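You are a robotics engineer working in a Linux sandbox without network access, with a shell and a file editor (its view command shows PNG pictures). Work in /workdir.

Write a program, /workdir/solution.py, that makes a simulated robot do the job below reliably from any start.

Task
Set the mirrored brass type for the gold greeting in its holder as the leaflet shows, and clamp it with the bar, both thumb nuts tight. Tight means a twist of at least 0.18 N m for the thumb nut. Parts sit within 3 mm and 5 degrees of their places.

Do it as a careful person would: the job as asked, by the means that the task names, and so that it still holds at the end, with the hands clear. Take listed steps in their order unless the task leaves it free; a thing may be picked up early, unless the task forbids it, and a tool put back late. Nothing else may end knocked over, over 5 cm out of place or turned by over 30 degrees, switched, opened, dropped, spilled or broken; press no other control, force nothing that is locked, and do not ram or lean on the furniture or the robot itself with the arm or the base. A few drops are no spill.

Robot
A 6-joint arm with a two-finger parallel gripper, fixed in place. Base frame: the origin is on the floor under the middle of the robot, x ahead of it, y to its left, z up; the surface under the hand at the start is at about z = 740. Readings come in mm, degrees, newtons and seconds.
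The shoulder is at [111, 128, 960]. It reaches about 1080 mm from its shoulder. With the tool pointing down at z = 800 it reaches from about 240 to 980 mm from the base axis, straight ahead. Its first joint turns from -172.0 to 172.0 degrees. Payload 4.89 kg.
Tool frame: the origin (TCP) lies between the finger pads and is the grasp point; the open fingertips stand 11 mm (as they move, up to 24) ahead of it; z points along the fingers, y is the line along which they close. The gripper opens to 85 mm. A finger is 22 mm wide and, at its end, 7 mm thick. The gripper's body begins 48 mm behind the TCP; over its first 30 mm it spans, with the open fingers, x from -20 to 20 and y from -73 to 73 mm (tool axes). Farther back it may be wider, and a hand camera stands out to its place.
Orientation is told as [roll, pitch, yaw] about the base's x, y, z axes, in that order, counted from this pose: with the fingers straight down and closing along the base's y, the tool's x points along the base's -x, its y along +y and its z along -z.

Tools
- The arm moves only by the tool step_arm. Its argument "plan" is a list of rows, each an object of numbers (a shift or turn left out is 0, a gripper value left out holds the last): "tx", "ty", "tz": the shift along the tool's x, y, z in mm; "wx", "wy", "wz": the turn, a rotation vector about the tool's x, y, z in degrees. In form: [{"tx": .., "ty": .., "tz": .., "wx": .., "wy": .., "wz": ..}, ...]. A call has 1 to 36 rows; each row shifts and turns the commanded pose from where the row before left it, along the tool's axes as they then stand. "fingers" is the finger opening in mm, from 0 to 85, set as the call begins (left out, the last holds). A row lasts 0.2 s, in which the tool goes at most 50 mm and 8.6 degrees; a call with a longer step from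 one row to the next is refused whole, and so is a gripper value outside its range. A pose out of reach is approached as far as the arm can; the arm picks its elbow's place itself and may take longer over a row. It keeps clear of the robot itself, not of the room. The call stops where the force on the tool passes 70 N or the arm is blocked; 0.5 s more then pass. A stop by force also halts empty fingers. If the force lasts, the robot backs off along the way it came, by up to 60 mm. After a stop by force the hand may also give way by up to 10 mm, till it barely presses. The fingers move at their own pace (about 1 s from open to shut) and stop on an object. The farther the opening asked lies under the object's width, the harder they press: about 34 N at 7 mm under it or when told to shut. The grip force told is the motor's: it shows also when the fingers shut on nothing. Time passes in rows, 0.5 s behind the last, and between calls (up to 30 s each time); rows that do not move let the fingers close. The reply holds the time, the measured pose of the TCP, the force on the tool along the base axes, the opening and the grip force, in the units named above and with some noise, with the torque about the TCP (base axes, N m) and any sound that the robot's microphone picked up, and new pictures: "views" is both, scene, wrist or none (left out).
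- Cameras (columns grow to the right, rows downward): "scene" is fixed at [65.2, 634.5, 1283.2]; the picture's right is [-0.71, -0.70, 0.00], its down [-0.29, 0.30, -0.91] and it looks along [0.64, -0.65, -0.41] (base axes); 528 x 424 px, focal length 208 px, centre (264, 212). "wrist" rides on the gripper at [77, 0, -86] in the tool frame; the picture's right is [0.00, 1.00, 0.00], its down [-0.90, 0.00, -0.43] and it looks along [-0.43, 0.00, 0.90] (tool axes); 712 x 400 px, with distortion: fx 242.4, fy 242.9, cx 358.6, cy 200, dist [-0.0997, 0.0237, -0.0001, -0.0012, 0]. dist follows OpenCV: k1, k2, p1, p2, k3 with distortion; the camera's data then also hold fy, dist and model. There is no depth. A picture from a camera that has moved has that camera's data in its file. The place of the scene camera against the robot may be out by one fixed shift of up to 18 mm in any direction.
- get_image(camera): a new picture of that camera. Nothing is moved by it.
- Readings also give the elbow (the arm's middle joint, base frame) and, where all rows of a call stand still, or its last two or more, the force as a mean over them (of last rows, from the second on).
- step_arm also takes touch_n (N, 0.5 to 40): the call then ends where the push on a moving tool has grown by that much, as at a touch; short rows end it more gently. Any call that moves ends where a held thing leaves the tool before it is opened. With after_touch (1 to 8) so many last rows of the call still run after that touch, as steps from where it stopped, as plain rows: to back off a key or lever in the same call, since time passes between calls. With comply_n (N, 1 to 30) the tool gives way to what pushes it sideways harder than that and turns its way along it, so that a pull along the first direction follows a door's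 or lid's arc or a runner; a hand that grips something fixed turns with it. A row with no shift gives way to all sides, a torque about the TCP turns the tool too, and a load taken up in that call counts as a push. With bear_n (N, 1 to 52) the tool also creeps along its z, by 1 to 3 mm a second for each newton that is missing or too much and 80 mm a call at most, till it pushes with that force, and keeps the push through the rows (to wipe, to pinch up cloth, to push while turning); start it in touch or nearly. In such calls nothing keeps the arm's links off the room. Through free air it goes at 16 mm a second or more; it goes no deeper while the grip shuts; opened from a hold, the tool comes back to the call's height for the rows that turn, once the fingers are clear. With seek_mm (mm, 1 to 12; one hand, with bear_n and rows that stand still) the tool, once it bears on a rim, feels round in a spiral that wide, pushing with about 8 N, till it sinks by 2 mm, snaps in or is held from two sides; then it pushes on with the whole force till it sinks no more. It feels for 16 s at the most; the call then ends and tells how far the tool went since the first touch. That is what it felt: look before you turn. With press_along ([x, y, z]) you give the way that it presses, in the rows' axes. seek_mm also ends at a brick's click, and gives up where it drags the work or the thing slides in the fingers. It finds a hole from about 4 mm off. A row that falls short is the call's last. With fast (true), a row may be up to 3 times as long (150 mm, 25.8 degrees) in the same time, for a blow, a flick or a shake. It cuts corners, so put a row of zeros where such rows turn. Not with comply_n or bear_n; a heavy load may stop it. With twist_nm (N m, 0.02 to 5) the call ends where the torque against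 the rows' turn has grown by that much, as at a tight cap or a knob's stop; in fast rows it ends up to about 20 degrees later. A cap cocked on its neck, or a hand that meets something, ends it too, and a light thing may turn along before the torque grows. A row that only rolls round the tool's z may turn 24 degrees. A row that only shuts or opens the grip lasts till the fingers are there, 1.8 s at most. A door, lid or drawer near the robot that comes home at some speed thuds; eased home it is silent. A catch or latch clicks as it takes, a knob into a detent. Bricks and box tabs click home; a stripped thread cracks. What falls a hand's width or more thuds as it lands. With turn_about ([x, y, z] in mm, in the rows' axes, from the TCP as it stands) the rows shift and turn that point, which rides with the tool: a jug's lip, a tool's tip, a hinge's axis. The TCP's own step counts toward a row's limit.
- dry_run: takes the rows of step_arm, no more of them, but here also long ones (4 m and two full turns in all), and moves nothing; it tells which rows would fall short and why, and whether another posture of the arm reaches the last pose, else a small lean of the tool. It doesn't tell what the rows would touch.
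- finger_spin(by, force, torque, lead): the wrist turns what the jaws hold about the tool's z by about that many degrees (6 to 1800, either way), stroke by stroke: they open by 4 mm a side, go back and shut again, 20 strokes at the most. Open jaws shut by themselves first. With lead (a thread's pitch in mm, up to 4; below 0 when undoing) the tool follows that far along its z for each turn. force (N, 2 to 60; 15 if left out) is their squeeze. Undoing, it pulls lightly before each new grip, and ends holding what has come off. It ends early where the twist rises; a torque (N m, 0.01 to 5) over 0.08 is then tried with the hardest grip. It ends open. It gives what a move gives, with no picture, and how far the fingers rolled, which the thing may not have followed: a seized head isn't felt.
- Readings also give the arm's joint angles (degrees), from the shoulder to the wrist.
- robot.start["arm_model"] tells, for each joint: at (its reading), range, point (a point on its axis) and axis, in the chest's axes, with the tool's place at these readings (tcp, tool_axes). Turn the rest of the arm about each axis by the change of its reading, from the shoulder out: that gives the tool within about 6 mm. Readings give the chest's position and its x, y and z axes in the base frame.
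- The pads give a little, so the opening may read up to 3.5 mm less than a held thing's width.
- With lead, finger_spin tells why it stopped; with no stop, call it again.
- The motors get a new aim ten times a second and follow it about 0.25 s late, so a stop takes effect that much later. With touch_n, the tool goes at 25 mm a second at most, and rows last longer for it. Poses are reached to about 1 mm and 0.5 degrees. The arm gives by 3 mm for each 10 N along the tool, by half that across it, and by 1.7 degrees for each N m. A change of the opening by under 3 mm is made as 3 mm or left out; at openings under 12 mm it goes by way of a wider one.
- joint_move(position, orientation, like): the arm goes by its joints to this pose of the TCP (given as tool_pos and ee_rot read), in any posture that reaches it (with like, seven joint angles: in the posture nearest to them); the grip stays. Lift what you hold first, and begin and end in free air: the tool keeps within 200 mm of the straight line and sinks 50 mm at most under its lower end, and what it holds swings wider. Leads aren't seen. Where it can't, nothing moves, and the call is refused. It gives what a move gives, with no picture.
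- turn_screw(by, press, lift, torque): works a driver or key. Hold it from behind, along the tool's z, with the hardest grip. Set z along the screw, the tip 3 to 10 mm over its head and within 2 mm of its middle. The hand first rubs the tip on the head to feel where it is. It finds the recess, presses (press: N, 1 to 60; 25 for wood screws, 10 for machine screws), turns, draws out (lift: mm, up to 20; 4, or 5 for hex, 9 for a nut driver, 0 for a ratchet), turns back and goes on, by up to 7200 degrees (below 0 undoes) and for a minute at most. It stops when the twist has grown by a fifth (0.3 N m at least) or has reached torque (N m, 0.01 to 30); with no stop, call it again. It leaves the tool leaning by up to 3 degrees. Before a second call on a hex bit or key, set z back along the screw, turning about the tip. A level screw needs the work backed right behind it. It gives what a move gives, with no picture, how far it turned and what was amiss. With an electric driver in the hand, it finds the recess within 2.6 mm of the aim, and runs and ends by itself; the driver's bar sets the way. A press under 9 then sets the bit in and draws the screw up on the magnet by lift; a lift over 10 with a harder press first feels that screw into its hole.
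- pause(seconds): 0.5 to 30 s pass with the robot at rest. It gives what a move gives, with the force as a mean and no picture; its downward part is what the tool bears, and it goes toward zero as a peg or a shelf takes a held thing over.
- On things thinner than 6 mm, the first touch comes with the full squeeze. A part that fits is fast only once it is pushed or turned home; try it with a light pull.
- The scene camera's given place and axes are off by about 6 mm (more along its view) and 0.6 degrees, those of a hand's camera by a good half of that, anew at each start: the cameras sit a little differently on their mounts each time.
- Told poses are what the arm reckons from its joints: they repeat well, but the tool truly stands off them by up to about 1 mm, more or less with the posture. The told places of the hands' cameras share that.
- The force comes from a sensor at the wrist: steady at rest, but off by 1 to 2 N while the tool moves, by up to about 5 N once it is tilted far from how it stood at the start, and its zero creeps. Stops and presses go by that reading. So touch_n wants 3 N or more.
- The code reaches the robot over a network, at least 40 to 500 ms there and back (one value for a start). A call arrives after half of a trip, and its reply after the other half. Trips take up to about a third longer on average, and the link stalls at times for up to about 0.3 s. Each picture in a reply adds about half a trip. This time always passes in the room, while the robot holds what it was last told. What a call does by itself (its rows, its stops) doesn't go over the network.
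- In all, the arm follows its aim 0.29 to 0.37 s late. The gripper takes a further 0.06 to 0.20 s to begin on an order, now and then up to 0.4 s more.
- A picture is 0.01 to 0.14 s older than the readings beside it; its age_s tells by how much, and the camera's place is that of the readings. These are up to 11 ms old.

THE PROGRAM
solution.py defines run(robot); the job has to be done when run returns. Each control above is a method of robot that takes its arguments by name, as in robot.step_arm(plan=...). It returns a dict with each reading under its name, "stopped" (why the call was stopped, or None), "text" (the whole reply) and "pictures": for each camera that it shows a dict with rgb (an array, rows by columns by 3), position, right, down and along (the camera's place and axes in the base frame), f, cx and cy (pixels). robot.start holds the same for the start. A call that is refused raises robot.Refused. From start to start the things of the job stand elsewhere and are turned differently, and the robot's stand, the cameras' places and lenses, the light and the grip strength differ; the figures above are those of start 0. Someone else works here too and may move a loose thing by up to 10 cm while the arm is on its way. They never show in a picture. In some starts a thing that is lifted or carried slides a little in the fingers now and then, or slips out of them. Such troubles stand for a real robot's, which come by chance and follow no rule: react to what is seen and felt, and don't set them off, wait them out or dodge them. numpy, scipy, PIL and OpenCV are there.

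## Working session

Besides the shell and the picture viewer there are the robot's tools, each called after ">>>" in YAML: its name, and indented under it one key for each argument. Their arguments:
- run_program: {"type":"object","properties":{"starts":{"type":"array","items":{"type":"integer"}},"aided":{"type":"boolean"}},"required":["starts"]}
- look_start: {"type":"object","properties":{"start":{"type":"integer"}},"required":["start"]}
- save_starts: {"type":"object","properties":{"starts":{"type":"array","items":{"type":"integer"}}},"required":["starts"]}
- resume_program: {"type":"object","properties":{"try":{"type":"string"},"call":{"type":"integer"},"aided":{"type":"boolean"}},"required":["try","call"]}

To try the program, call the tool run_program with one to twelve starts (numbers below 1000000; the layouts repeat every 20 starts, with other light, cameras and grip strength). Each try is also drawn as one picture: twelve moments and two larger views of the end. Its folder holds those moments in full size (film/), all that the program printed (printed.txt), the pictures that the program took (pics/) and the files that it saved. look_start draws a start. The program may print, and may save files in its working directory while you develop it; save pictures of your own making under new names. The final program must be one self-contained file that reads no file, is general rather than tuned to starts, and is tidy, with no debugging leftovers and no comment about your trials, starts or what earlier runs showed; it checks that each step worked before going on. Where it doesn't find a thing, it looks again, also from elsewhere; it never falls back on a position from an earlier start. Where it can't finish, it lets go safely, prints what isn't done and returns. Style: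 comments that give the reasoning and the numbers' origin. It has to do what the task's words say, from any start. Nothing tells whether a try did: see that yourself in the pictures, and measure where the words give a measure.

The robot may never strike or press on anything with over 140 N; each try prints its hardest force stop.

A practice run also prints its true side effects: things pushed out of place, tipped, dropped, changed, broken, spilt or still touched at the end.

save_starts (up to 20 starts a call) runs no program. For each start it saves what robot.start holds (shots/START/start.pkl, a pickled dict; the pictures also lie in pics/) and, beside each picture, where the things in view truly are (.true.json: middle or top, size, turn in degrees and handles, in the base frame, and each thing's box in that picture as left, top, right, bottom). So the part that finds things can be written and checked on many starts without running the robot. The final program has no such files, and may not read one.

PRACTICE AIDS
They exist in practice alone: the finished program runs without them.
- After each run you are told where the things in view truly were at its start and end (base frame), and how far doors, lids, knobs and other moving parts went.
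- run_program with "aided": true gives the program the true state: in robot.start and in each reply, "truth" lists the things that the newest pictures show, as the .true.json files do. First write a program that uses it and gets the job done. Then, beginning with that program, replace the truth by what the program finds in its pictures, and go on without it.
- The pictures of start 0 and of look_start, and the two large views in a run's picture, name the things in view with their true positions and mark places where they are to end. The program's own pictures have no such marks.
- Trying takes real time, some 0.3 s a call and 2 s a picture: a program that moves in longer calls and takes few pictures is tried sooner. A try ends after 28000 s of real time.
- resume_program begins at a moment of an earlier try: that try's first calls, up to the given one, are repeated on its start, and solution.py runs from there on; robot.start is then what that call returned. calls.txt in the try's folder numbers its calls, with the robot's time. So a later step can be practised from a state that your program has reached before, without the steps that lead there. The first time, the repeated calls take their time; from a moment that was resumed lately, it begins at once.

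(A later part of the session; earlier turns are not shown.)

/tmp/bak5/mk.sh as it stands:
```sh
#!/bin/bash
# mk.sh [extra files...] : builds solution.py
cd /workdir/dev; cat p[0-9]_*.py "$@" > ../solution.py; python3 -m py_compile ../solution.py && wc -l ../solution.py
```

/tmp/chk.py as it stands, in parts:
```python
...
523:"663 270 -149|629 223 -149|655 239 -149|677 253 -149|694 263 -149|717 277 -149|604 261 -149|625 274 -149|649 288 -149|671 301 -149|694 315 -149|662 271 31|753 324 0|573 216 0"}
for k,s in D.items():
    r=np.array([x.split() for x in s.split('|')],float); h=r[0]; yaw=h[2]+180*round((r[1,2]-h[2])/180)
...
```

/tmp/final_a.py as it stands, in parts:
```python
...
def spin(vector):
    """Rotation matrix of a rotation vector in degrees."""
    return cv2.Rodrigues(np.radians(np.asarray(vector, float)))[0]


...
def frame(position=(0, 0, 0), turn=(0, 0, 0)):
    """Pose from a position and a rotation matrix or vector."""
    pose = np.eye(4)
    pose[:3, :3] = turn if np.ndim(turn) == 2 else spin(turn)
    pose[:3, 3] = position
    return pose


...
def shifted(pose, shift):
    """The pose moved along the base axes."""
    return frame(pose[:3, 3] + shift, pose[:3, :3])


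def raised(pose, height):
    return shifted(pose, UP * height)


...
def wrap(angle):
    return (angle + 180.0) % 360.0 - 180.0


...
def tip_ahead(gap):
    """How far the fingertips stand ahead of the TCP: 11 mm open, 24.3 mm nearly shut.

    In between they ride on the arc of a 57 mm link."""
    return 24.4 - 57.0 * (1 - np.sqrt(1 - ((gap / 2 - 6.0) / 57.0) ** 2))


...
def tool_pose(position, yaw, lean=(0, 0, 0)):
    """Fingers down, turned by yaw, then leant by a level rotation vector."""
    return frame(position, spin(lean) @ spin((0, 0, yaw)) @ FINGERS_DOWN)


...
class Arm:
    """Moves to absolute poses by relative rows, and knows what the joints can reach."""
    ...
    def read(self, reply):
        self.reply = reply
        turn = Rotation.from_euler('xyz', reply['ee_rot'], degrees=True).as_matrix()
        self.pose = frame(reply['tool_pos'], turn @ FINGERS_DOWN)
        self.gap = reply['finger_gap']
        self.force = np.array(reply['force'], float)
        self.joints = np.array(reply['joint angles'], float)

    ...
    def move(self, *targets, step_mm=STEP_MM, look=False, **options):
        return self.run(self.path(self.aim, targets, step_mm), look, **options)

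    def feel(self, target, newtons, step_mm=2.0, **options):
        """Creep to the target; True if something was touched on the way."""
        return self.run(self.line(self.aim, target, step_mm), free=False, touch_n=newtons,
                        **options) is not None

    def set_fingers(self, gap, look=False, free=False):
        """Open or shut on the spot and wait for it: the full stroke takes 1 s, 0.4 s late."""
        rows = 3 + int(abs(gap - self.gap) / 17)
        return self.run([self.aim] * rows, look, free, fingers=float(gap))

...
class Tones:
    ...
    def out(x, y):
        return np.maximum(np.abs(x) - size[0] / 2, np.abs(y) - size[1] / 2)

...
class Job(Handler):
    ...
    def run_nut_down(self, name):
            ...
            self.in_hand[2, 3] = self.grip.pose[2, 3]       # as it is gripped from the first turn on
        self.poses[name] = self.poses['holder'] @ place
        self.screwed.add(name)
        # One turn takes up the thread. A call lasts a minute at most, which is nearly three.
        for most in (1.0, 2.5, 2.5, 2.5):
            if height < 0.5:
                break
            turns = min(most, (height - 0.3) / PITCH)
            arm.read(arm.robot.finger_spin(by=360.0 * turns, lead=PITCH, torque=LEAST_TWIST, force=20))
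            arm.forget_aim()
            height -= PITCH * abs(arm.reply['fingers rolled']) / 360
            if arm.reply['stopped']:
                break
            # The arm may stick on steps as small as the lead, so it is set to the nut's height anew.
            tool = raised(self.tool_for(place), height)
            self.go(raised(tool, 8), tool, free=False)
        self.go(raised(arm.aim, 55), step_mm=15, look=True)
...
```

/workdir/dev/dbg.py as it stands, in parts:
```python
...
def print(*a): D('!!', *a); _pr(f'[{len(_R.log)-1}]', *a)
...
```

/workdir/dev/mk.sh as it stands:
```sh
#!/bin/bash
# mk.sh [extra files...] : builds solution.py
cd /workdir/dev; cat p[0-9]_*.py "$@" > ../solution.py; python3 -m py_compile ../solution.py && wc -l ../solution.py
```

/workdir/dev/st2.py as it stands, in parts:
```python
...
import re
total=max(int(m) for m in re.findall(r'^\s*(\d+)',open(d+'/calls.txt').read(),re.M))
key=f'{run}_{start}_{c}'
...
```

View /workdir/runs/056_start519/film.png

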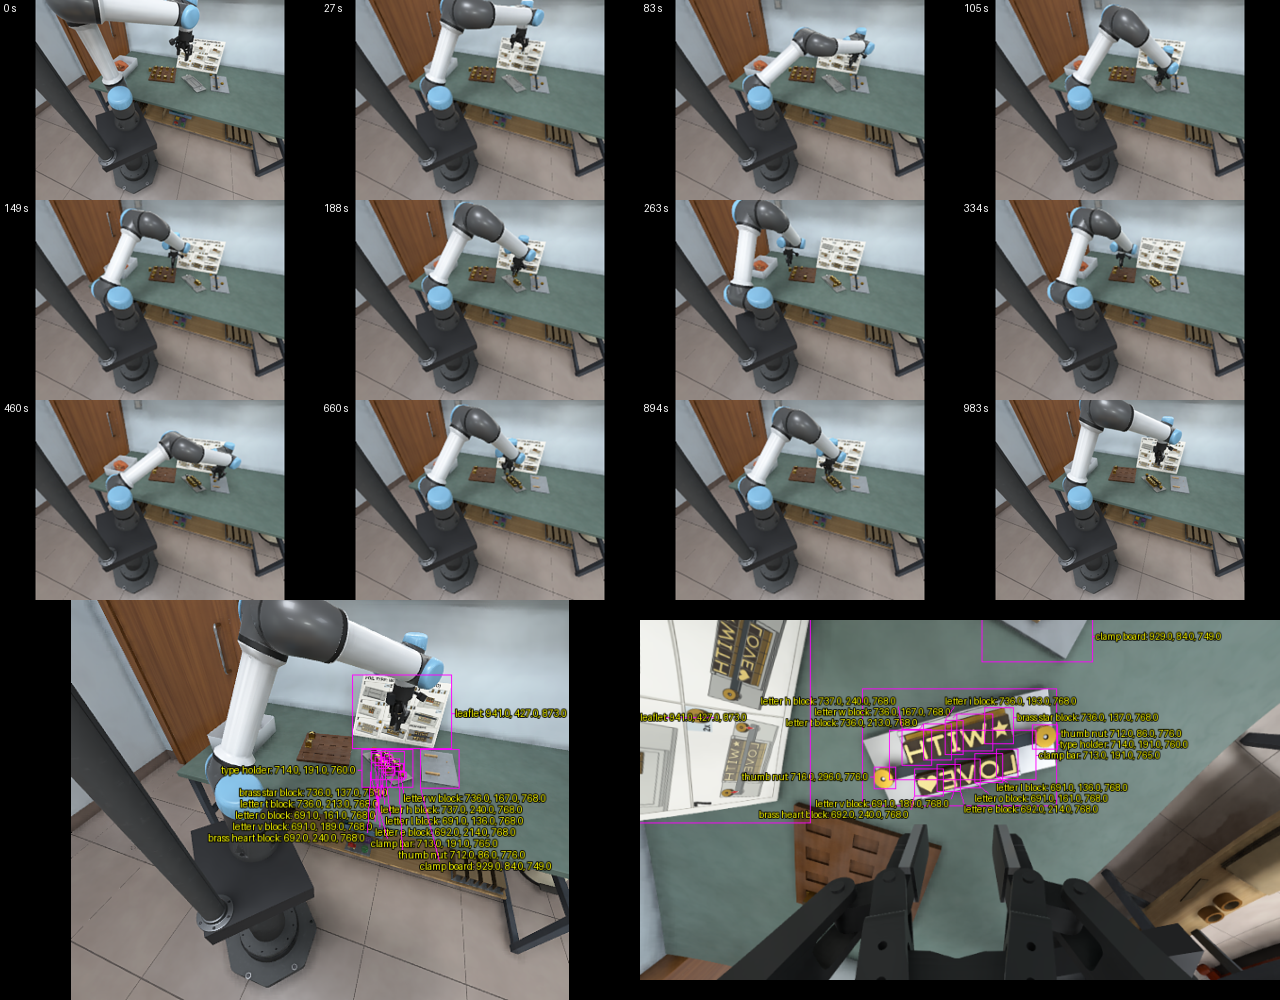

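>>> run_program:
  starts: [524,525,526,527,528,529,530,531,532,533,534,535]

```text
start 524: the program ran to its end; ended at 981 s after 275 calls; force stops 0; side effects: none; picture: runs/057_start524/film.png
truly, at the start (base frame, mm): type holder middle [626.0, 293.0, 760.0], turned 94.0 degrees; brass star block middle [451.0, 396.0, 763.0], turned -48.0 degrees; letter w block middle [371.0, 486.0, 763.0], turned -48.0 degrees; letter i block middle [574.0, 505.0, 763.0], turned -48.0 degrees; letter t block middle [513.0, 450.0, 763.0], turned -48.0 degrees; letter h block middle [534.0, 550.0, 763.0], turned -48.0 degrees; letter l block middle [433.0, 540.0, 763.0], turned -48.0 degrees; letter o block middle [473.0, 495.0, 763.0], turned -48.0 degrees; letter v block middle [332.0, 530.0, 763.0], turned -48.0 degrees; letter e block middle [494.0, 595.0, 763.0], turned -48.0 degrees; brass heart block middle [411.0, 441.0, 763.0], turned -48.0 degrees; clamp bar middle [847.0, 168.0, 764.0], turned 47.0 degrees; thumb nut middle [932.0, 191.0, 755.0], turned 40.0 degrees; thumb nut middle [978.0, 165.0, 755.0], turned 139.0 degrees
truly, at the end (base frame, mm): type holder middle [626.0, 293.0, 760.0], turned 94.0 degrees; brass star block middle [652.0, 241.0, 768.0], turned -86.0 degrees; letter w block middle [650.0, 272.0, 768.0], turned -86.0 degrees; letter i block middle [648.0, 297.0, 768.0], turned -86.0 degrees; letter t block middle [647.0, 318.0, 768.0], turned -86.0 degrees; letter h block middle [645.0, 345.0, 768.0], turned -86.0 degrees; letter l block middle [607.0, 237.0, 768.0], turned -86.0 degrees; letter o block middle [605.0, 261.0, 768.0], turned -86.0 degrees; letter v block middle [604.0, 289.0, 768.0],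 turned -86.0 degrees; letter e block middle [602.0, 314.0, 768.0], turned -86.0 degrees; brass heart block middle [601.0, 341.0, 768.0], turned -86.0 degrees; clamp bar middle [625.0, 293.0, 765.0], turned 94.0 degrees; thumb nut middle [633.0, 188.0, 776.0], turned 70.0 degrees; thumb nut middle [619.0, 398.0, 776.0], turned 173.0 degrees; leaflet middle [870.0, 502.0, 873.0], turned -45.0 degrees; type board middle [453.0, 518.0, 746.0], turned -48.0 degrees
The type is set and clamped, both nuts tight.

start 525: the program ran to its end; ended at 1047 s after 287 calls; force stops 0; side effects: none; picture: runs/057_start525/film.png
truly, at the start (base frame, mm): type holder middle [712.0, 275.0, 760.0], turned 67.0 degrees; brass star block middle [561.0, 398.0, 763.0], turned -45.0 degrees; letter w block middle [476.0, 483.0, 763.0], turned -45.0 degrees; letter i block middle [740.0, 511.0, 756.0], turned -32.0 degrees; letter t block middle [619.0, 456.0, 763.0], turned -45.0 degrees; letter h block middle [634.0, 556.0, 763.0], turned -45.0 degrees; letter l block middle [534.0, 541.0, 763.0], turned -45.0 degrees; letter o block middle [576.0, 499.0, 763.0], turned -45.0 degrees; letter v block middle [433.0, 525.0, 763.0], turned -45.0 degrees; letter e block middle [592.0, 599.0, 763.0], turned -45.0 degrees; brass heart block middle [518.0, 441.0, 763.0], turned -45.0 degrees; clamp bar middle [902.0, 173.0, 764.0], turned 45.0 degrees; thumb nut middle [1030.0, 183.0, 755.0], turned -151.0 degrees; thumb nut middle [951.0, 66.0, 752.0], turned -165.0 degrees
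truly, at the end (base frame, mm): type holder middle [712.0, 275.0, 760.0], turned 67.0 degrees; brass star block middle [712.0, 217.0, 768.0], turned -113.0 degrees; letter w block middle [723.0, 245.0, 768.0], turned -113.0 degrees; letter i block middle [733.0, 269.0, 768.0], turned -113.0 degrees; letter t block middle [741.0, 288.0, 768.0], turned -113.0 degrees; letter h block middle [752.0, 313.0, 768.0], turned -113.0 degrees; letter l block middle [670.0, 233.0, 768.0], turned -113.0 degrees; letter o block middle [679.0, 256.0, 768.0], turned -113.0 degrees; letter v block middle [690.0, 282.0, 768.0], turned -113.0 degrees; letter e block middle [700.0, 305.0, 768.0], turned -113.0 degrees; brass heart block middle [710.0, 329.0, 768.0], turned -113.0 degrees; clamp bar middle [711.0, 275.0, 765.0], turned 67.0 degrees; thumb nut middle [752.0, 372.0, 776.0], turned 132.0 degrees; thumb nut middle [671.0, 178.0, 776.0], turned -90.0 degrees; clamp board middle [923.0, 152.0, 749.0], turned -45.0 degrees; leaflet middle [931.0, 516.0, 873.0], turned -44.0 degrees
The type is set and clamped, both nuts tight.

start 526: the program ran to its end; ended at 1069 s after 272 calls; force stops 0; side effects: none; picture: runs/057_start526/film.png
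truly, at the start (base frame, mm): type holder middle [683.0, -271.0, 760.0], turned 86.0 degrees; brass star block middle [504.0, -48.0, 763.0], turned -98.0 degrees; letter w block middle [521.0, 71.0, 763.0], turned -98.0 degrees; letter i block middle [666.0, -72.0, 763.0], turned -98.0 degrees; letter t block middle [585.0, -60.0, 763.0], turned -98.0 degrees; letter h block middle [674.0, -12.0, 763.0], turned -98.0 degrees; letter l block middle [602.0, 59.0, 763.0], turned -98.0 degrees; letter o block middle [593.0, -1.0, 763.0], turned -98.0 degrees; letter v block middle [530.0, 130.0, 763.0], turned -98.0 degrees; letter e block middle [683.0, 47.0, 763.0], turned -98.0 degrees; brass heart block middle [512.0, 11.0, 763.0], turned -98.0 degrees; clamp bar middle [610.0, -488.0, 764.0], turned 6.0 degrees; thumb nut middle [563.0, -530.0, 755.0], turned -161.0 degrees; thumb nut middle [732.0, -566.0, 755.0], turned 136.0 degrees; clamp board middle [613.0, -518.0, 749.0], turned -84.0 degrees
truly, at the end (base frame, mm): type holder middle [683.0, -271.0, 760.0], turned 86.0 degrees; brass star block middle [664.0, -216.0, 768.0], turned 86.0 degrees; letter w block middle [662.0, -247.0, 768.0], turned 86.0 degrees; letter i block middle [661.0, -272.0, 768.0], turned 86.0 degrees; letter t block middle [659.0, -292.0, 768.0], turned 86.0 degrees; letter h block middle [658.0, -319.0, 768.0], turned 86.0 degrees; letter l block middle [709.0, -217.0, 768.0], turned 86.0 degrees; letter o block middle [707.0, -242.0, 768.0], turned 86.0 degrees; letter v block middle [705.0, -270.0, 768.0], turned 86.0 degrees; letter e block middle [704.0, -295.0, 768.0], turned 86.0 degrees; brass heart block middle [702.0, -321.0, 768.0], turned 86.0 degrees; clamp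 bar middle [684.0, -271.0, 765.0], turned 86.0 degrees; thumb nut middle [690.0, -166.0, 776.0], turned -120.0 degrees; thumb nut middle [676.0, -376.0, 776.0], turned 30.0 degrees; leaflet middle [868.0, -254.0, 873.0], turned -92.0 degrees; clamp board middle [613.0, -518.0, 749.0], turned -84.0 degrees
Setback: stopped in row 4: the held thing left the tool; the commanded pose is now the measured one
The type is set and clamped, both nuts tight.

start 527: the program ran to its end; ended at 1063 s after 304 calls; force stops 0; side effects: none; picture: runs/057_start527/film.png
truly, at the start (base frame, mm): type holder middle [613.0, -282.0, 760.0], turned 23.0 degrees; brass star block middle [485.0, -115.0, 763.0], turned -92.0 degrees; letter w block middle [489.0, 5.0, 763.0], turned -92.0 degrees; letter i block middle [649.0, -121.0, 763.0], turned -92.0 degrees; letter t block middle [567.0, -118.0, 763.0], turned -92.0 degrees; letter h block middle [651.0, -61.0, 763.0], turned -92.0 degrees; letter l block middle [735.0, -14.0, 750.0], turned -4.0 degrees; letter o block middle [569.0, -58.0, 763.0], turned -92.0 degrees; letter v block middle [491.0, 65.0, 763.0], turned -92.0 degrees; letter e block middle [653.0, -1.0, 763.0], turned -92.0 degrees; brass heart block middle [487.0, -55.0, 763.0], turned -92.0 degrees; clamp bar middle [626.0, -519.0, 764.0], turned -6.0 degrees; thumb nut middle [614.0, -605.0, 755.0], turned -45.0 degrees; thumb nut middle [556.0, -575.0, 755.0], turned -64.0 degrees; clamp board middle [623.0, -549.0, 749.0], turned -96.0 degrees
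truly, at the end (base frame, mm): type holder middle [613.0, -282.0, 760.0], turned 23.0 degrees; brass star block middle [573.0, -323.0, 768.0], turned -157.0 degrees; letter w block middle [601.0, -311.0, 768.0], turned -157.0 degrees; letter i block middle [624.0, -301.0, 768.0], turned -157.0 degrees; letter t block middle [643.0, -293.0, 768.0], turned -157.0 degrees; letter h block middle [668.0, -283.0, 768.0], turned -157.0 degrees; letter l block middle [553.0, -283.0, 768.0], turned -157.0 degrees; letter o block middle [577.0, -273.0, 768.0], turned -157.0 degrees; letter v block middle [602.0, -262.0, 768.0], turned -157.0 degrees; letter e block middle [625.0, -252.0, 768.0], turned -157.0 degrees; brass heart block middle [650.0, -242.0, 768.0], turned -157.0 degrees; clamp bar middle [613.0, -281.0, 765.0], turned 23.0 degrees; thumb nut middle [516.0, -323.0, 776.0], turned 12.0 degrees; thumb nut middle [710.0, -241.0, 776.0], turned -157.0 degrees; leaflet middle [872.0, -316.0, 873.0], turned -89.0 degrees; type board middle [570.0, -28.0, 746.0], turned -92.0 degrees
Setback: stopped in row 5: the held thing left the tool; the commanded pose is now the measured one
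Setback: stopped in row 6: the held thing left the tool; the commanded pose is now the measured one
The type is set and clamped, both nuts tight.

start 528: the program ran to its end; ended at 972 s after 280 calls; force stops 0; side effects: none; picture: runs/057_start528/film.png
truly, at the start (base frame, mm): type holder middle [415.0, 552.0, 760.0], turned -65.0 degrees; brass star block middle [122.0, 473.0, 756.0], turned 90.0 degrees; letter w block middle [95.0, 528.0, 763.0], turned 0.0 degrees; letter i block middle [215.0, 692.0, 763.0], turned 0.0 degrees; letter t block middle [215.0, 610.0, 763.0], turned 0.0 degrees; letter h block middle [155.0, 692.0, 763.0], turned 0.0 degrees; letter l block middle [95.0, 610.0, 763.0], turned 0.0 degrees; letter o block middle [155.0, 610.0, 763.0], turned 0.0 degrees; letter v block middle [35.0, 528.0, 763.0], turned 0.0 degrees; letter e block middle [95.0, 692.0, 763.0], turned 0.0 degrees; brass heart block middle [155.0, 528.0, 763.0], turned 0.0 degrees; clamp bar middle [616.0, 622.0, 764.0], turned 89.0 degrees; thumb nut middle [730.0, 634.0, 751.0], turned -30.0 degrees; thumb nut middle [558.0, 745.0, 746.0], turned -13.0 degrees; type board middle [125.0, 610.0, 746.0], turned 0.0 degrees
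truly, at the end (base frame, mm): type holder middle [415.0, 552.0, 760.0], turned -65.0 degrees; brass star block middle [458.0, 514.0, 768.0], turned -65.0 degrees; letter w block middle [445.0, 541.0, 768.0], turned -65.0 degrees; letter i block middle [434.0, 564.0, 768.0], turned -65.0 degrees; letter t block middle [425.0, 583.0, 768.0], turned -65.0 degrees; letter h block middle [413.0, 607.0, 768.0], turned -65.0 degrees; letter l block middle [419.0, 493.0, 768.0], turned -65.0 degrees; letter o block middle [408.0, 516.0, 768.0], turned -65.0 degrees; letter v block middle [396.0, 541.0, 768.0], turned -65.0 degrees; letter e block middle [385.0, 563.0, 768.0], turned -65.0 degrees; brass heart block middle [374.0, 587.0, 768.0], turned -65.0 degrees; clamp bar middle [415.0, 552.0, 765.0], turned 115.0 degrees; thumb nut middle [460.0, 458.0, 776.0], turned 41.0 degrees; thumb nut middle [370.0, 647.0, 776.0], turned -69.0 degrees; clamp board middle [646.0, 622.0, 749.0], turned -1.0 degrees; leaflet middle [410.0, 870.0, 873.0], turned 0.0 degrees
The type is set and clamped, both nuts tight.

start 529: the program ran to its end; ended at 1059 s after 276 calls; force stops 0; side effects: none; picture: runs/057_start529/film.png
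truly, at the start (base frame, mm): type holder middle [677.0, 328.0, 760.0], turned -122.0 degrees; brass star block middle [472.0, 455.0, 763.0], turned -47.0 degrees; letter w block middle [389.0, 543.0, 763.0], turned -47.0 degrees; letter i block middle [591.0, 568.0, 763.0], turned -47.0 degrees; letter t block middle [531.0, 511.0, 763.0], turned -47.0 degrees; letter h block middle [550.0, 611.0, 763.0], turned -47.0 degrees; letter l block middle [449.0, 599.0, 763.0], turned -47.0 degrees; letter o block middle [490.0, 555.0, 763.0], turned -47.0 degrees; letter v block middle [348.0, 586.0, 763.0], turned -47.0 degrees; letter e block middle [509.0, 655.0, 763.0], turned -47.0 degrees; brass heart block middle [431.0, 499.0, 763.0], turned -47.0 degrees; clamp bar middle [838.0, 230.0, 764.0], turned 52.0 degrees; thumb nut middle [921.0, 263.0, 755.0], turned 80.0 degrees; thumb nut middle [824.0, 296.0, 752.0], turned 92.0 degrees; type board middle [470.0, 577.0, 746.0], turned -47.0 degrees; letter k block middle [408.0, 642.0, 763.0], turned -47.0 degrees
truly, at the end (base frame, mm): type holder middle [677.0, 328.0, 760.0], turned -122.0 degrees; brass star block middle [668.0, 271.0, 768.0], turned -122.0 degrees; letter w block middle [684.0, 297.0, 768.0], turned -122.0 degrees; letter i block middle [698.0, 318.0, 768.0], turned -122.0 degrees; letter t block middle [708.0, 336.0, 768.0], turned -122.0 degrees; letter h block middle [723.0, 359.0, 768.0], turned -122.0 degrees; letter l block middle [629.0, 293.0, 768.0], turned -122.0 degrees; letter o block middle [642.0, 314.0, 768.0], turned -122.0 degrees; letter v block middle [657.0, 338.0, 768.0], turned -122.0 degrees; letter e block middle [670.0, 359.0, 768.0], turned -122.0 degrees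; brass heart block middle [684.0, 381.0, 768.0], turned -122.0 degrees; clamp bar middle [677.0, 328.0, 765.0], turned 58.0 degrees; thumb nut middle [622.0, 239.0, 776.0], turned 124.0 degrees; thumb nut middle [733.0, 417.0, 776.0], turned -123.0 degrees; clamp board middle [862.0, 212.0, 749.0], turned -38.0 degrees; leaflet middle [871.0, 572.0, 873.0], turned -45.0 degrees
The type is set and clamped, both nuts tight.

start 530: the program ran to its end; ended at 887 s after 257 calls; force stops 0; side effects: none; picture: runs/057_start530/film.png
truly, at the start (base frame, mm): type holder middle [317.0, 619.0, 760.0], turned -45.0 degrees; brass star block middle [106.0, 521.0, 763.0], turned 0.0 degrees; letter w block middle [-14.0, 521.0, 763.0], turned 0.0 degrees; letter i block middle [106.0, 685.0, 763.0], turned 0.0 degrees; letter t block middle [106.0, 603.0, 763.0], turned 0.0 degrees; letter h block middle [46.0, 685.0, 763.0], turned 0.0 degrees; letter l block middle [-14.0, 603.0, 763.0], turned 0.0 degrees; letter o block middle [46.0, 603.0, 763.0], turned 0.0 degrees; letter v block middle [-74.0, 521.0, 763.0], turned 0.0 degrees; letter e block middle [-14.0, 685.0, 763.0], turned 0.0 degrees; brass heart block middle [46.0, 521.0, 763.0], turned 0.0 degrees; clamp bar middle [519.0, 608.0, 764.0], turned 88.0 degrees; thumb nut middle [555.0, 596.0, 755.0], turned 4.0 degrees; thumb nut middle [613.0, 605.0, 755.0], turned 35.0 degrees; type board middle [16.0, 603.0, 746.0], turned 0.0 degrees; letter k block middle [-74.0, 603.0, 763.0], turned 0.0 degrees
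truly, at the end (base frame, mm): type holder middle [317.0, 619.0, 760.0], turned -45.0 degrees; brass star block middle [371.0, 597.0, 768.0], turned -45.0 degrees; letter w block middle [349.0, 619.0, 768.0], turned -45.0 degrees; letter i block middle [331.0, 637.0, 768.0], turned -45.0 degrees; letter t block middle [316.0, 651.0, 768.0], turned -45.0 degrees; letter h block middle [297.0, 670.0, 768.0], turned -45.0 degrees; letter l block middle [340.0, 564.0, 768.0], turned -45.0 degrees; letter o block middle [322.0, 582.0, 768.0], turned -45.0 degrees; letter v block middle [303.0, 601.0, 768.0], turned -45.0 degrees; letter e block middle [285.0, 619.0, 768.0], turned -45.0 degrees; brass heart block middle [266.0, 638.0, 768.0], turned -45.0 degrees; clamp bar middle [317.0, 618.0, 765.0], turned 135.0 degrees; thumb nut middle [391.0, 545.0, 776.0], turned 23.0 degrees; thumb nut middle [243.0, 693.0, 776.0], turned -69.0 degrees; leaflet middle [308.0, 867.0, 873.0], turned -1.0 degrees; clamp board middle [549.0, 607.0, 749.0], turned -2.0 degrees
The type is set and clamped, both nuts tight.

start 531: the program ran to its end; ended at 1131 s after 316 calls; force stops 0; side effects: none; picture: runs/057_start531/film.png
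truly, at the start (base frame, mm): type holder middle [618.0, -278.0, 760.0], turned -3.0 degrees; brass star block middle [516.0, -137.0, 763.0], turned -86.0 degrees; letter w block middle [507.0, -18.0, 763.0], turned -86.0 degrees; letter i block middle [680.0, -125.0, 763.0], turned -86.0 degrees; letter t block middle [598.0, -131.0, 763.0], turned -86.0 degrees; letter h block middle [675.0, -65.0, 763.0], turned -86.0 degrees; letter l block middle [589.0, -11.0, 763.0], turned -86.0 degrees; letter o block middle [594.0, -71.0, 763.0], turned -86.0 degrees; letter v block middle [503.0, 42.0, 763.0], turned -86.0 degrees; letter e block middle [671.0, -5.0, 763.0], turned -86.0 degrees; brass heart block middle [512.0, -78.0, 763.0], turned -86.0 degrees; clamp bar middle [605.0, -519.0, 764.0], turned -8.0 degrees; thumb nut middle [709.0, -633.0, 755.0], turned -15.0 degrees; thumb nut middle [634.0, -485.0, 755.0], turned -14.0 degrees
truly, at the end (base frame, mm): type holder middle [618.0, -278.0, 760.0], turned -3.0 degrees; brass star block middle [563.0, -298.0, 768.0], turned 177.0 degrees; letter w block middle [594.0, -299.0, 768.0], turned 177.0 degrees; letter i block middle [619.0, -301.0, 768.0], turned 177.0 degrees; letter t block middle [639.0, -302.0, 768.0], turned 176.0 degrees; letter h block middle [666.0, -304.0, 768.0], turned 176.0 degrees; letter l block middle [564.0, -253.0, 768.0], turned 177.0 degrees; letter o block middle [589.0, -254.0, 768.0], turned 177.0 degrees; letter v block middle [617.0, -256.0, 768.0], turned 177.0 degrees; letter e block middle [642.0, -258.0, 768.0], turned 176.0 degrees; brass heart block middle [668.0, -259.0, 768.0], turned 176.0 degrees; clamp bar middle [617.0, -278.0, 765.0], turned -4.0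 degrees; thumb nut middle [722.0, -285.0, 776.0], turned -123.0 degrees; thumb nut middle [513.0, -272.0, 776.0], turned -58.0 degrees; leaflet middle [874.0, -334.0, 873.0], turned -90.0 degrees; type board middle [591.0, -41.0, 746.0], turned -86.0 degrees
The type is set and clamped, both nuts tight.

start 532: the program ran to its end; ended at 1028 s after 289 calls; force stops 0; side effects: none; picture: runs/057_start532/film.png
truly, at the start (base frame, mm): type holder middle [553.0, -430.0, 760.0], turned 163.0 degrees; brass star block middle [515.0, -205.0, 763.0], turned -97.0 degrees; letter w block middle [529.0, -86.0, 763.0], turned -97.0 degrees; letter i block middle [678.0, -224.0, 763.0], turned -97.0 degrees; letter t block middle [597.0, -214.0, 763.0], turned -97.0 degrees; letter h block middle [685.0, -164.0, 763.0], turned -97.0 degrees; letter l block middle [611.0, -95.0, 763.0], turned -97.0 degrees; letter o block middle [604.0, -155.0, 763.0], turned -97.0 degrees; letter v block middle [536.0, -26.0, 763.0], turned -97.0 degrees; letter e block middle [692.0, -104.0, 763.0], turned -97.0 degrees; brass heart block middle [522.0, -145.0, 763.0], turned -97.0 degrees; clamp bar middle [606.0, -617.0, 764.0], turned -3.0 degrees; thumb nut middle [697.0, -661.0, 755.0], turned -47.0 degrees; thumb nut middle [654.0, -563.0, 751.0], turned -169.0 degrees
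truly, at the end (base frame, mm): type holder middle [553.0, -430.0, 760.0], turned 163.0 degrees; brass star block middle [495.0, -435.0, 768.0], turned 163.0 degrees; letter w block middle [524.0, -444.0, 768.0], turned 163.0 degrees; letter i block middle [549.0, -452.0, 768.0], turned 163.0 degrees; letter t block middle [568.0, -458.0, 768.0], turned 163.0 degrees; letter h block middle [594.0, -466.0, 768.0], turned 162.0 degrees; letter l block middle [507.0, -392.0, 768.0], turned 163.0 degrees; letter o block middle [531.0, -399.0, 768.0], turned 163.0 degrees; letter v block middle [557.0, -408.0, 768.0], turned 163.0 degrees; letter e block middle [581.0, -415.0, 768.0], turned 163.0 degrees; brass heart block middle [607.0, -423.0, 768.0], turned 163.0 degrees; clamp bar middle [554.0, -429.0, 765.0], turned -17.0 degrees; thumb nut middle [453.0, -398.0, 776.0], turned 151.0 degrees; thumb nut middle [653.0, -461.0, 776.0], turned 107.0 degrees; clamp board middle [605.0, -647.0, 749.0], turned -93.0 degrees; leaflet middle [868.0, -429.0, 873.0], turned -92.0 degrees
Setback: stopped in row 14: the held thing left the tool; the commanded pose is now the measured one
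The type is set and clamped, both nuts tight.

start 533: the program ran to its end; ended at 1109 s after 305 calls; force stops 0; side effects: none; picture: runs/057_start533/film.png
truly, at the start (base frame, mm): type holder middle [608.0, 310.0, 760.0], turned -40.0 degrees; brass star block middle [455.0, 420.0, 763.0], turned -41.0 degrees; letter w block middle [365.0, 499.0, 763.0], turned -41.0 degrees; letter i block middle [563.0, 544.0, 763.0], turned -41.0 degrees; letter t block middle [509.0, 482.0, 763.0], turned -41.0 degrees; letter h block middle [518.0, 583.0, 763.0], turned -41.0 degrees; letter l block middle [419.0, 561.0, 763.0], turned -41.0 degrees; letter o block middle [464.0, 521.0, 763.0], turned -41.0 degrees; letter v block middle [320.0, 538.0, 763.0], turned -41.0 degrees; letter e block middle [473.0, 623.0, 763.0], turned -41.0 degrees; brass heart block middle [410.0, 460.0, 763.0], turned -41.0 degrees; clamp bar middle [800.0, 196.0, 764.0], turned 45.0 degrees; thumb nut middle [824.0, 295.0, 752.0], turned 146.0 degrees; thumb nut middle [849.0, 337.0, 746.0], turned 145.0 degrees; letter k block middle [374.0, 600.0, 763.0], turned -41.0 degrees; type board middle [441.0, 541.0, 746.0], turned -41.0 degrees
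truly, at the end (base frame, mm): type holder middle [608.0, 310.0, 760.0], turned -40.0 degrees; brass star block middle [553.0, 327.0, 768.0], turned 140.0 degrees; letter w block middle [576.0, 307.0, 768.0], turned 140.0 degrees; letter i block middle [596.0, 291.0, 768.0], turned 140.0 degrees; letter t block middle [612.0, 278.0, 768.0], turned 140.0 degrees; letter h block middle [632.0, 260.0, 768.0], turned 140.0 degrees; letter l block middle [580.0, 362.0, 768.0], turned 140.0 degrees; letter o block middle [600.0, 346.0, 768.0], turned 140.0 degrees; letter v block middle [621.0, 328.0, 768.0], turned 140.0 degrees; letter e block middle [640.0, 312.0, 768.0], turned 140.0 degrees; brass heart block middle [660.0, 295.0, 768.0], turned 139.0 degrees; clamp bar middle [608.0, 310.0, 765.0], turned -40.0 degrees; thumb nut middle [528.0, 378.0, 776.0], turned -130.0 degrees; thumb nut middle [688.0, 242.0, 776.0], turned -12.0 degrees; clamp board middle [821.0, 175.0, 749.0], turned -45.0 degrees; leaflet middle [821.0, 558.0, 873.0], turned -45.0 degrees
Setback: stopped in row 7: the held thing left the tool; the commanded pose is now the measured one
Setback: stopped in row 5: the held thing left the tool; the commanded pose is now the measured one
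The type is set and clamped, both nuts tight.

start 534: the program ran to its end; ended at 973 s after 274 calls; force stops 0; side effects: none; picture: runs/057_start534/film.png
truly, at the start (base frame, mm): type holder middle [557.0, -288.0, 760.0], turned -2.0 degrees; brass star block middle [514.0, -149.0, 763.0], turned -81.0 degrees; letter w block middle [495.0, -31.0, 763.0], turned -81.0 degrees; letter i block middle [676.0, -123.0, 763.0], turned -81.0 degrees; letter t block middle [595.0, -136.0, 763.0], turned -81.0 degrees; letter h block middle [667.0, -64.0, 763.0], turned -81.0 degrees; letter l block middle [576.0, -18.0, 763.0], turned -81.0 degrees; letter o block middle [586.0, -77.0, 763.0], turned -81.0 degrees; letter v block middle [486.0, 29.0, 763.0], turned -81.0 degrees; letter e block middle [657.0, -5.0, 763.0], turned -81.0 degrees; brass heart block middle [505.0, -90.0, 763.0], turned -81.0 degrees; clamp bar middle [625.0, -565.0, 764.0], turned -6.0 degrees; thumb nut middle [551.0, -658.0, 755.0], turned 179.0 degrees; thumb nut middle [705.0, -529.0, 755.0], turned -130.0 degrees; letter k block middle [567.0, 42.0, 763.0], turned -81.0 degrees; letter a block middle [648.0, 55.0, 763.0], turned -81.0 degrees
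truly, at the end (base frame, mm): type holder middle [557.0, -288.0, 760.0], turned -2.0 degrees; brass star block middle [503.0, -308.0, 768.0], turned 178.0 degrees; letter w block middle [533.0, -309.0, 768.0], turned 178.0 degrees; letter i block middle [559.0, -310.0, 768.0], turned 178.0 degrees; letter t block middle [579.0, -311.0, 768.0], turned 178.0 degrees; letter h block middle [606.0, -312.0, 768.0], turned 178.0 degrees; letter l block middle [502.0, -263.0, 768.0], turned 178.0 degrees; letter o block middle [527.0, -264.0, 768.0], turned 178.0 degrees; letter v block middle [555.0, -265.0, 768.0], turned 178.0 degrees; letter e block middle [580.0, -266.0, 768.0], turned 178.0 degrees; brass heart block middle [607.0, -267.0, 768.0], turned 178.0 degrees; clamp bar middle [557.0, -287.0, 765.0], turned -2.0 degrees; thumb nut middle [452.0, -284.0, 776.0], turned -164.0 degrees; thumb nut middle [662.0, -291.0, 776.0], turned -173.0 degrees; type board middle [581.0, -47.0, 746.0], turned -81.0 degrees; leaflet middle [874.0, -400.0, 873.0], turned -91.0 degrees
Setback: stopped in row 4: the held thing left the tool; the commanded pose is now the measured one
The type is set and clamped, both nuts tight.

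start 535: the program ran to its end; ended at 1225 s after 332 calls; force stops 0; side effects: none; picture: runs/057_start535/film.png
truly, at the start (base frame, mm): type holder middle [582.0, -218.0, 760.0], turned -26.0 degrees; brass star block middle [548.0, -30.0, 763.0], turned -78.0 degrees; letter w block middle [523.0, 87.0, 763.0], turned -78.0 degrees; letter i block middle [709.0, 4.0, 763.0], turned -78.0 degrees; letter t block middle [629.0, -13.0, 763.0], turned -78.0 degrees; letter h block middle [696.0, 63.0, 763.0], turned -78.0 degrees; letter l block middle [479.0, 210.0, 756.0], turned 113.0 degrees; letter o block middle [616.0, 46.0, 763.0], turned -78.0 degrees; letter v block middle [511.0, 146.0, 763.0], turned -78.0 degrees; letter e block middle [684.0, 122.0, 763.0], turned -78.0 degrees; brass heart block middle [536.0, 29.0, 763.0], turned -78.0 degrees; clamp bar middle [625.0, -430.0, 764.0], turned -2.0 degrees; thumb nut middle [719.0, -506.0, 755.0], turned -6.0 degrees; thumb nut middle [624.0, -491.0, 755.0], turned 74.0 degrees; letter k block middle [591.0, 163.0, 763.0], turned -78.0 degrees; orange t-shirt middle [520.0, 518.0, 776.0], its own corners (two of the hem, then the upper outer ends) [[525.0, 439.0, 745.0], [517.0, 511.0, 745.0], [619.0, 568.0, 745.0], [444.0, 463.0, 745.0]], the middle of its top edge [543.0, 602.0, 749.0], 20% lying open
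truly, at the end (base frame, mm): type holder middle [582.0, -218.0, 760.0], turned -26.0 degrees; brass star block middle [524.0, -215.0, 768.0], turned 154.0 degrees; letter w block middle [552.0, -228.0, 768.0], turned 154.0 degrees; letter i block middle [575.0, -239.0, 768.0], turned 154.0 degrees; letter t block middle [593.0, -248.0, 768.0], turned 154.0 degrees; letter h block middle [618.0, -260.0, 768.0], turned 154.0 degrees; letter l block middle [542.0, -174.0, 768.0], turned 154.0 degrees; letter o block middle [565.0, -185.0, 768.0], turned 154.0 degrees; letter v block middle [590.0, -197.0, 768.0], turned 154.0 degrees; letter e block middle [612.0, -208.0, 768.0], turned 154.0 degrees; brass heart block middle [636.0, -220.0, 768.0], turned 154.0 degrees; clamp bar middle [583.0, -218.0, 765.0], turned -26.0 degrees; thumb nut middle [677.0, -264.0, 776.0], turned -102.0 degrees; thumb nut middle [488.0, -172.0, 776.0], turned 97.0 degrees; leaflet middle [870.0, -210.0, 873.0], turned -90.0 degrees; clamp board middle [624.0, -460.0, 749.0], turned -92.0 degrees
The type is set and clamped, both nuts tight.
```

```bash
cd /workdir; python3 - <<'E'
s=open('/tmp/chk.py').read()
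i=s.index('D={'); j=s.index('for k,s in')
new='''D={524:"626 293 94|652 241 -86|650 272 -86|648 297 -86|647 318 -86|645 345 -86|607 237 -86|605 261 -86|604 289 -86|602 314 -86|601 341 -86|625 293 94|633 188 0|619 398 0",
525:"712 275 67|712 217 -113|723 245 -113|733 269 -113|741 288 -113|752 313 -113|670 233 -113|679 256 -113|690 282 -113|700 305 -113|710 329 -113|711 275 67|752 372 0|671 178 0",
526:"683 -271 86|664 -216 86|662 -247 86|661 -272 86|659 -292 86|658 -319 86|709 -217 86|707 -242 86|705 -270 86|704 -295 86|702 -321 86|684 -271 86|690 -166 0|676 -376 0",
527:"613 -282 23|573 -323 -157|601 -311 -157|624 -301 -157|643 -293 -157|668 -283 -157|553 -283 -157|577 -273 -157|602 -262 -157|625 -252 -157|650 -242 -157|613 -281 23|516 -323 0|710 -241 0",
528:"415 552 -65|458 514 -65|445 541 -65|434 564 -65|425 583 -65|413 607 -65|419 493 -65|408 516 -65|396 541 -65|385 563 -65|374 587 -65|415 552 115|460 458 0|370 647 0",
529:"677 328 -122|668 271 -122|684 297 -122|698 318 -122|708 336 -122|723 359 -122|629 293 -122|642 314 -122|657 338 -122|670 359 -122|684 381 -122|677 328 58|622 239 0|733 417 0",
530:"317 619 -45|371 597 -45|349 619 -45|331 637 -45|316 651 -45|297 670 -45|340 564 -45|322 582 -45|303 601 -45|285 619 -45|266 638 -45|317 618 135|391 545 0|243 693 0",
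531:"618 -278 -3|563 -298 177|594 -299 177|619 -301 177|639 -302 176|666 -304 176|564 -253 177|589 -254 177|617 -256 177|642 -258 176|668 -259 176|617 -278 -4|722 -285 0|513 -272 0",
532:"553 -430 163|495 -435 163|524 -444 163|549 -452 163|568 -458 163|594 -466 162|507 -392 163|531 -399 163|557 -408 163|581 -415 163|607 -423 163|554 -429 -17|453 -398 0|653 -461 0",
533:"608 310 -40|553 327 140|576 307 140|596 291 140|612 278 140|632 260 140|580 362 140|600 346 140|621 328 140|640 312 140|660 295 139|608 310 -40|528 378 0|688 242 0",
534:"557 -288 -2|503 -308 178|533 -309 178|559 -310 178|579 -311 178|606 -312 178|502 -263 178|527 -264 178|555 -265 178|580 -266 178|607 -267 178|557 -287 -2|452 -284 0|662 -291 0",
535:"582 -218 -26|524 -215 154|552 -228 154|575 -239 154|593 -248 154|618 -260 154|542 -174 154|565 -185 154|590 -197 154|612 -208 154|636 -220 154|583 -218 -26|677 -264 0|488 -172 0"}
'''
exec(s[:i]+new+s[j:])
import glob
for d in sorted(glob.glob('/workdir/runs/05[67]_start*')):
    L=open(d+'/calls.txt').read().strip().split('\n')
    k=max(n for n,l in enumerate(L) if 'finger_spin' in l)
    print(d[-3:],'calls after last spin',len(L)-1-k,'spins',sum('finger_spin' in l for l in L))
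E
cmp solution.py /tmp/final_a.py && cmp solution.py runs/057_start535/solution.py && echo same; cat dev/probe.py; grep -n "twist_nm\|torque grew" runs/051_start401/log.txt | tail -30 | cut -c1-150
```

```text
524 worst mm 1.0 worst deg 0.0
525 worst mm 1.1 worst deg 0.0
526 worst mm 1.3 worst deg 0.0
527 worst mm 1.0 worst deg 0.0
528 worst mm 1.3 worst deg 0.0
529 worst mm 0.9 worst deg 0.0
530 worst mm 1.0 worst deg 0.0
531 worst mm 1.7 worst deg 1.0
532 worst mm 1.4 worst deg 1.0
533 worst mm 0.7 worst deg 1.0
534 worst mm 1.0 worst deg 0.0
535 worst mm 1.0 worst deg 0.0
512 calls after last spin 51 spins 6
513 calls after last spin 59 spins 6
514 calls after last spin 51 spins 6
515 calls after last spin 51 spins 6
516 calls after last spin 47 spins 6
517 calls after last spin 47 spins 6
518 calls after last spin 51 spins 6
519 calls after last spin 63 spins 6
520 calls after last spin 47 spins 6
521 calls after last spin 51 spins 6
522 calls after last spin 47 spins 6
523 calls after last spin 51 spins 6
524 calls after last spin 51 spins 6
525 calls after last spin 47 spins 6
526 calls after last spin 47 spins 6
527 calls after last spin 47 spins 6
528 calls after last spin 51 spins 6
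529 calls after last spin 67 spins 6
530 calls after last spin 47 spins 6
531 calls after last spin 47 spins 6
532 calls after last spin 51 spins 6
533 calls after last spin 51 spins 6
534 calls after last spin 51 spins 6
535 calls after last spin 123 spins 6
same

def _run(robot):
    j=load_job(robot,open('/workdir/dev/key.txt').read().strip())
    a=j.arm; a.forget_aim()
    for name in NUTS:
        j.reach_nut(name)
        a.run([a.aim]*4,free=False); zero=a.reply['moment'][2]
        a.set_fingers(0); y0=a.reply['ee_rot'][2]; out=[]
        for i in range(12):
            p=a.aim@flat(0,0,0,1.0 if i<6 else 2.0)
            a.run([p]+[p]*3,free=False)
            out.append('%.1f:%.2f'%(wrap(y0-a.reply['ee_rot'][2]),a.reply['moment'][2]-zero))
        _pr(name,'grip',a.reply['gripper_force'],' '.join(out))
        a.set_fingers(NUT_GAP); j.go(raised(a.aim,55),step_mm=15)
148:[240]    STOP step_arm stopped in row 17: the torque grew by the amount asked; the commanded   0.26 -0.24 34.80
154:[252]    STOP step_arm stopped in row 5: the torque grew by the amount asked; the commanded p  0.26 -0.10 34.50
159:[260]    STOP step_arm stopped in row 7: the torque grew by the amount asked; the commanded p  0.26 -0.23 34.80
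164:[268]    STOP step_arm stopped in row 5: the torque grew by the amount asked; the commanded p  0.26 -0.24 34.70
```

View /workdir/runs/057_start531/film.png

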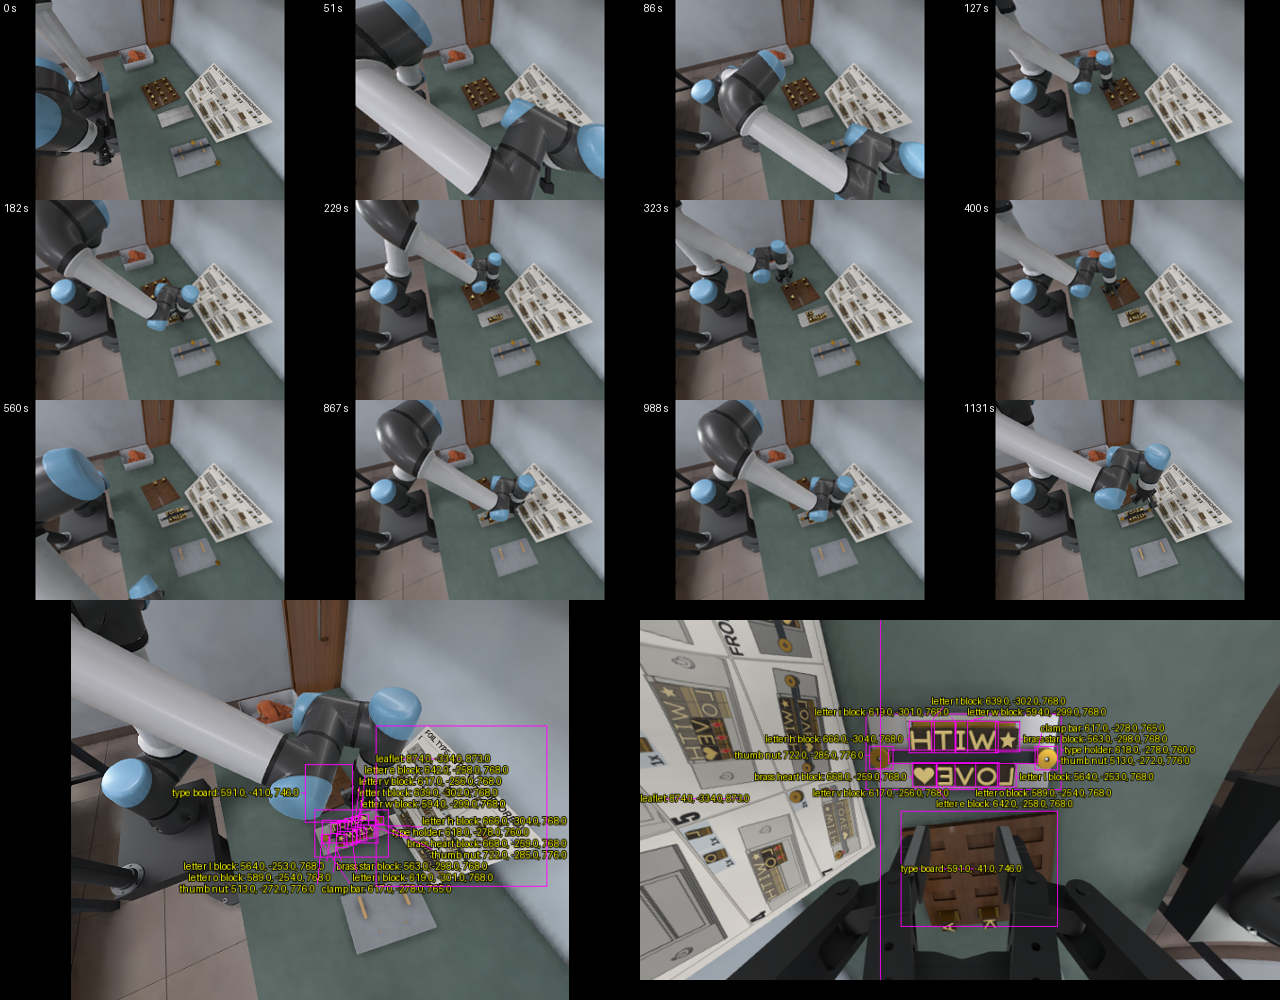

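```bash
cd /workdir/dev && tail -2 ../runs/057_start535/calls.txt && cat > probe2.py <<'E'


def run(robot):
    a = Arm(robot)
    for x, y in ((677, -264), (488, -172)):
        tool = tool_pose((x, y, 772.5 + tip_ahead(26)), -26)
        a.move(raised(tool, 90), fingers=38.0)
        a.move(raised(tool, 14))
        a.feel(tool, 6, 3)
        a.run([a.aim] * 4, free=False); zero = a.reply['moment'][2]
        a.set_fingers(0); y0 = a.reply['ee_rot'][2]; out = []; base = a.aim
        a.run([a.aim] * 4, free=False); out.append('shut:%.2f' % (a.reply['moment'][2] - zero))
        for i in range(1, 15):
            p = shifted(frame((0, 0, 0), spin((0, 0, -1.0 * i)) @ base[:3, :3]), base[:3, 3])
            a.run([p] * 4, free=False)
            out.append('%.1f:%.2f' % (wrap(y0 - a.reply['ee_rot'][2]), a.reply['moment'][2] - zero))
        print((x, y), 'grip', a.reply['gripper_force'], 'gap', a.gap, ' '.join(out))
        a.set_fingers(38); a.move(raised(a.aim, 90), step_mm=15)
    a.move(raised(tool_pose((582, -218, 800), -26), 200), look=True)
E
./mk.sh probe2.py
```

```text
331 1223.6 s step_arm
332 1225.3 s step_arm
2148 ../solution.py
```

>>> resume_program:
  try: "057_start535"
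  call: 332

```text
start 535: the program ran to its end; ended at 1301 s after 45 calls; force stops 0; side effects: none; picture: runs/058_start535/film.png
truly, at the start (base frame, mm): type holder middle [582.0, -218.0, 760.0], turned -26.0 degrees; brass star block middle [548.0, -30.0, 763.0], turned -78.0 degrees; letter w block middle [523.0, 87.0, 763.0], turned -78.0 degrees; letter i block middle [709.0, 4.0, 763.0], turned -78.0 degrees; letter t block middle [629.0, -13.0, 763.0], turned -78.0 degrees; letter h block middle [696.0, 63.0, 763.0], turned -78.0 degrees; letter l block middle [479.0, 210.0, 756.0], turned 113.0 degrees; letter o block middle [616.0, 46.0, 763.0], turned -78.0 degrees; letter v block middle [511.0, 146.0, 763.0], turned -78.0 degrees; letter e block middle [684.0, 122.0, 763.0], turned -78.0 degrees; brass heart block middle [536.0, 29.0, 763.0], turned -78.0 degrees; clamp bar middle [625.0, -430.0, 764.0], turned -2.0 degrees; thumb nut middle [719.0, -506.0, 755.0], turned -6.0 degrees; thumb nut middle [624.0, -491.0, 755.0], turned 74.0 degrees; letter k block middle [591.0, 163.0, 763.0], turned -78.0 degrees; orange t-shirt middle [520.0, 518.0, 776.0], its own corners (two of the hem, then the upper outer ends) [[525.0, 439.0, 745.0], [517.0, 511.0, 745.0], [619.0, 568.0, 745.0], [444.0, 463.0, 745.0]], the middle of its top edge [543.0, 602.0, 749.0], 20% lying open
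truly, at the end (base frame, mm): type holder middle [582.0, -218.0, 760.0], turned -26.0 degrees; brass star block middle [524.0, -215.0, 768.0], turned 154.0 degrees; letter w block middle [552.0, -228.0, 768.0], turned 154.0 degrees; letter i block middle [575.0, -239.0, 768.0], turned 154.0 degrees; letter t block middle [593.0, -248.0, 768.0], turned 154.0 degrees; letter h block middle [618.0, -260.0, 768.0], turned 154.0 degrees; letter l block middle [542.0, -174.0, 768.0], turned 154.0 degrees; letter o block middle [565.0, -185.0, 768.0], turned 154.0 degrees; letter v block middle [590.0, -197.0, 768.0], turned 154.0 degrees; letter e block middle [612.0, -208.0, 768.0], turned 154.0 degrees; brass heart block middle [636.0, -220.0, 768.0], turned 154.0 degrees; clamp bar middle [583.0, -217.0, 765.0], turned -26.0 degrees; thumb nut middle [677.0, -264.0, 776.0], turned -104.0 degrees; thumb nut middle [488.0, -172.0, 776.0], turned 97.0 degrees; leaflet middle [870.0, -210.0, 873.0], turned -90.0 degrees; clamp board middle [624.0, -460.0, 749.0], turned -92.0 degrees
(677, -264) grip 20.5 gap 26.0 shut:0.01 0.7:0.09 1.7:0.12 2.5:0.15 3.3:0.17 4.5:0.16 5.4:0.17 6.6:0.19 7.5:0.18 8.3:0.16 9.5:0.12 10.7:0.14 11.6:0.13 12.4:0.12 13.4:0.12
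(488, -172) grip 20.2 gap 25.3 shut:0.00 0.9:0.06 1.8:0.05 2.7:0.05 4.1:0.01 5.0:0.04 6.0:0.01 7.1:-0.01 8.1:-0.02 9.1:0.00 10.0:0.05 10.9:0.08 11.7:0.09 13.0:0.11 13.7:0.12
```

```bash
cd /workdir/dev && ./mk.sh && cmp ../solution.py ../runs/057_start535/solution.py && echo "final file restored"
```

```text
2129 ../solution.py
final file restored
```

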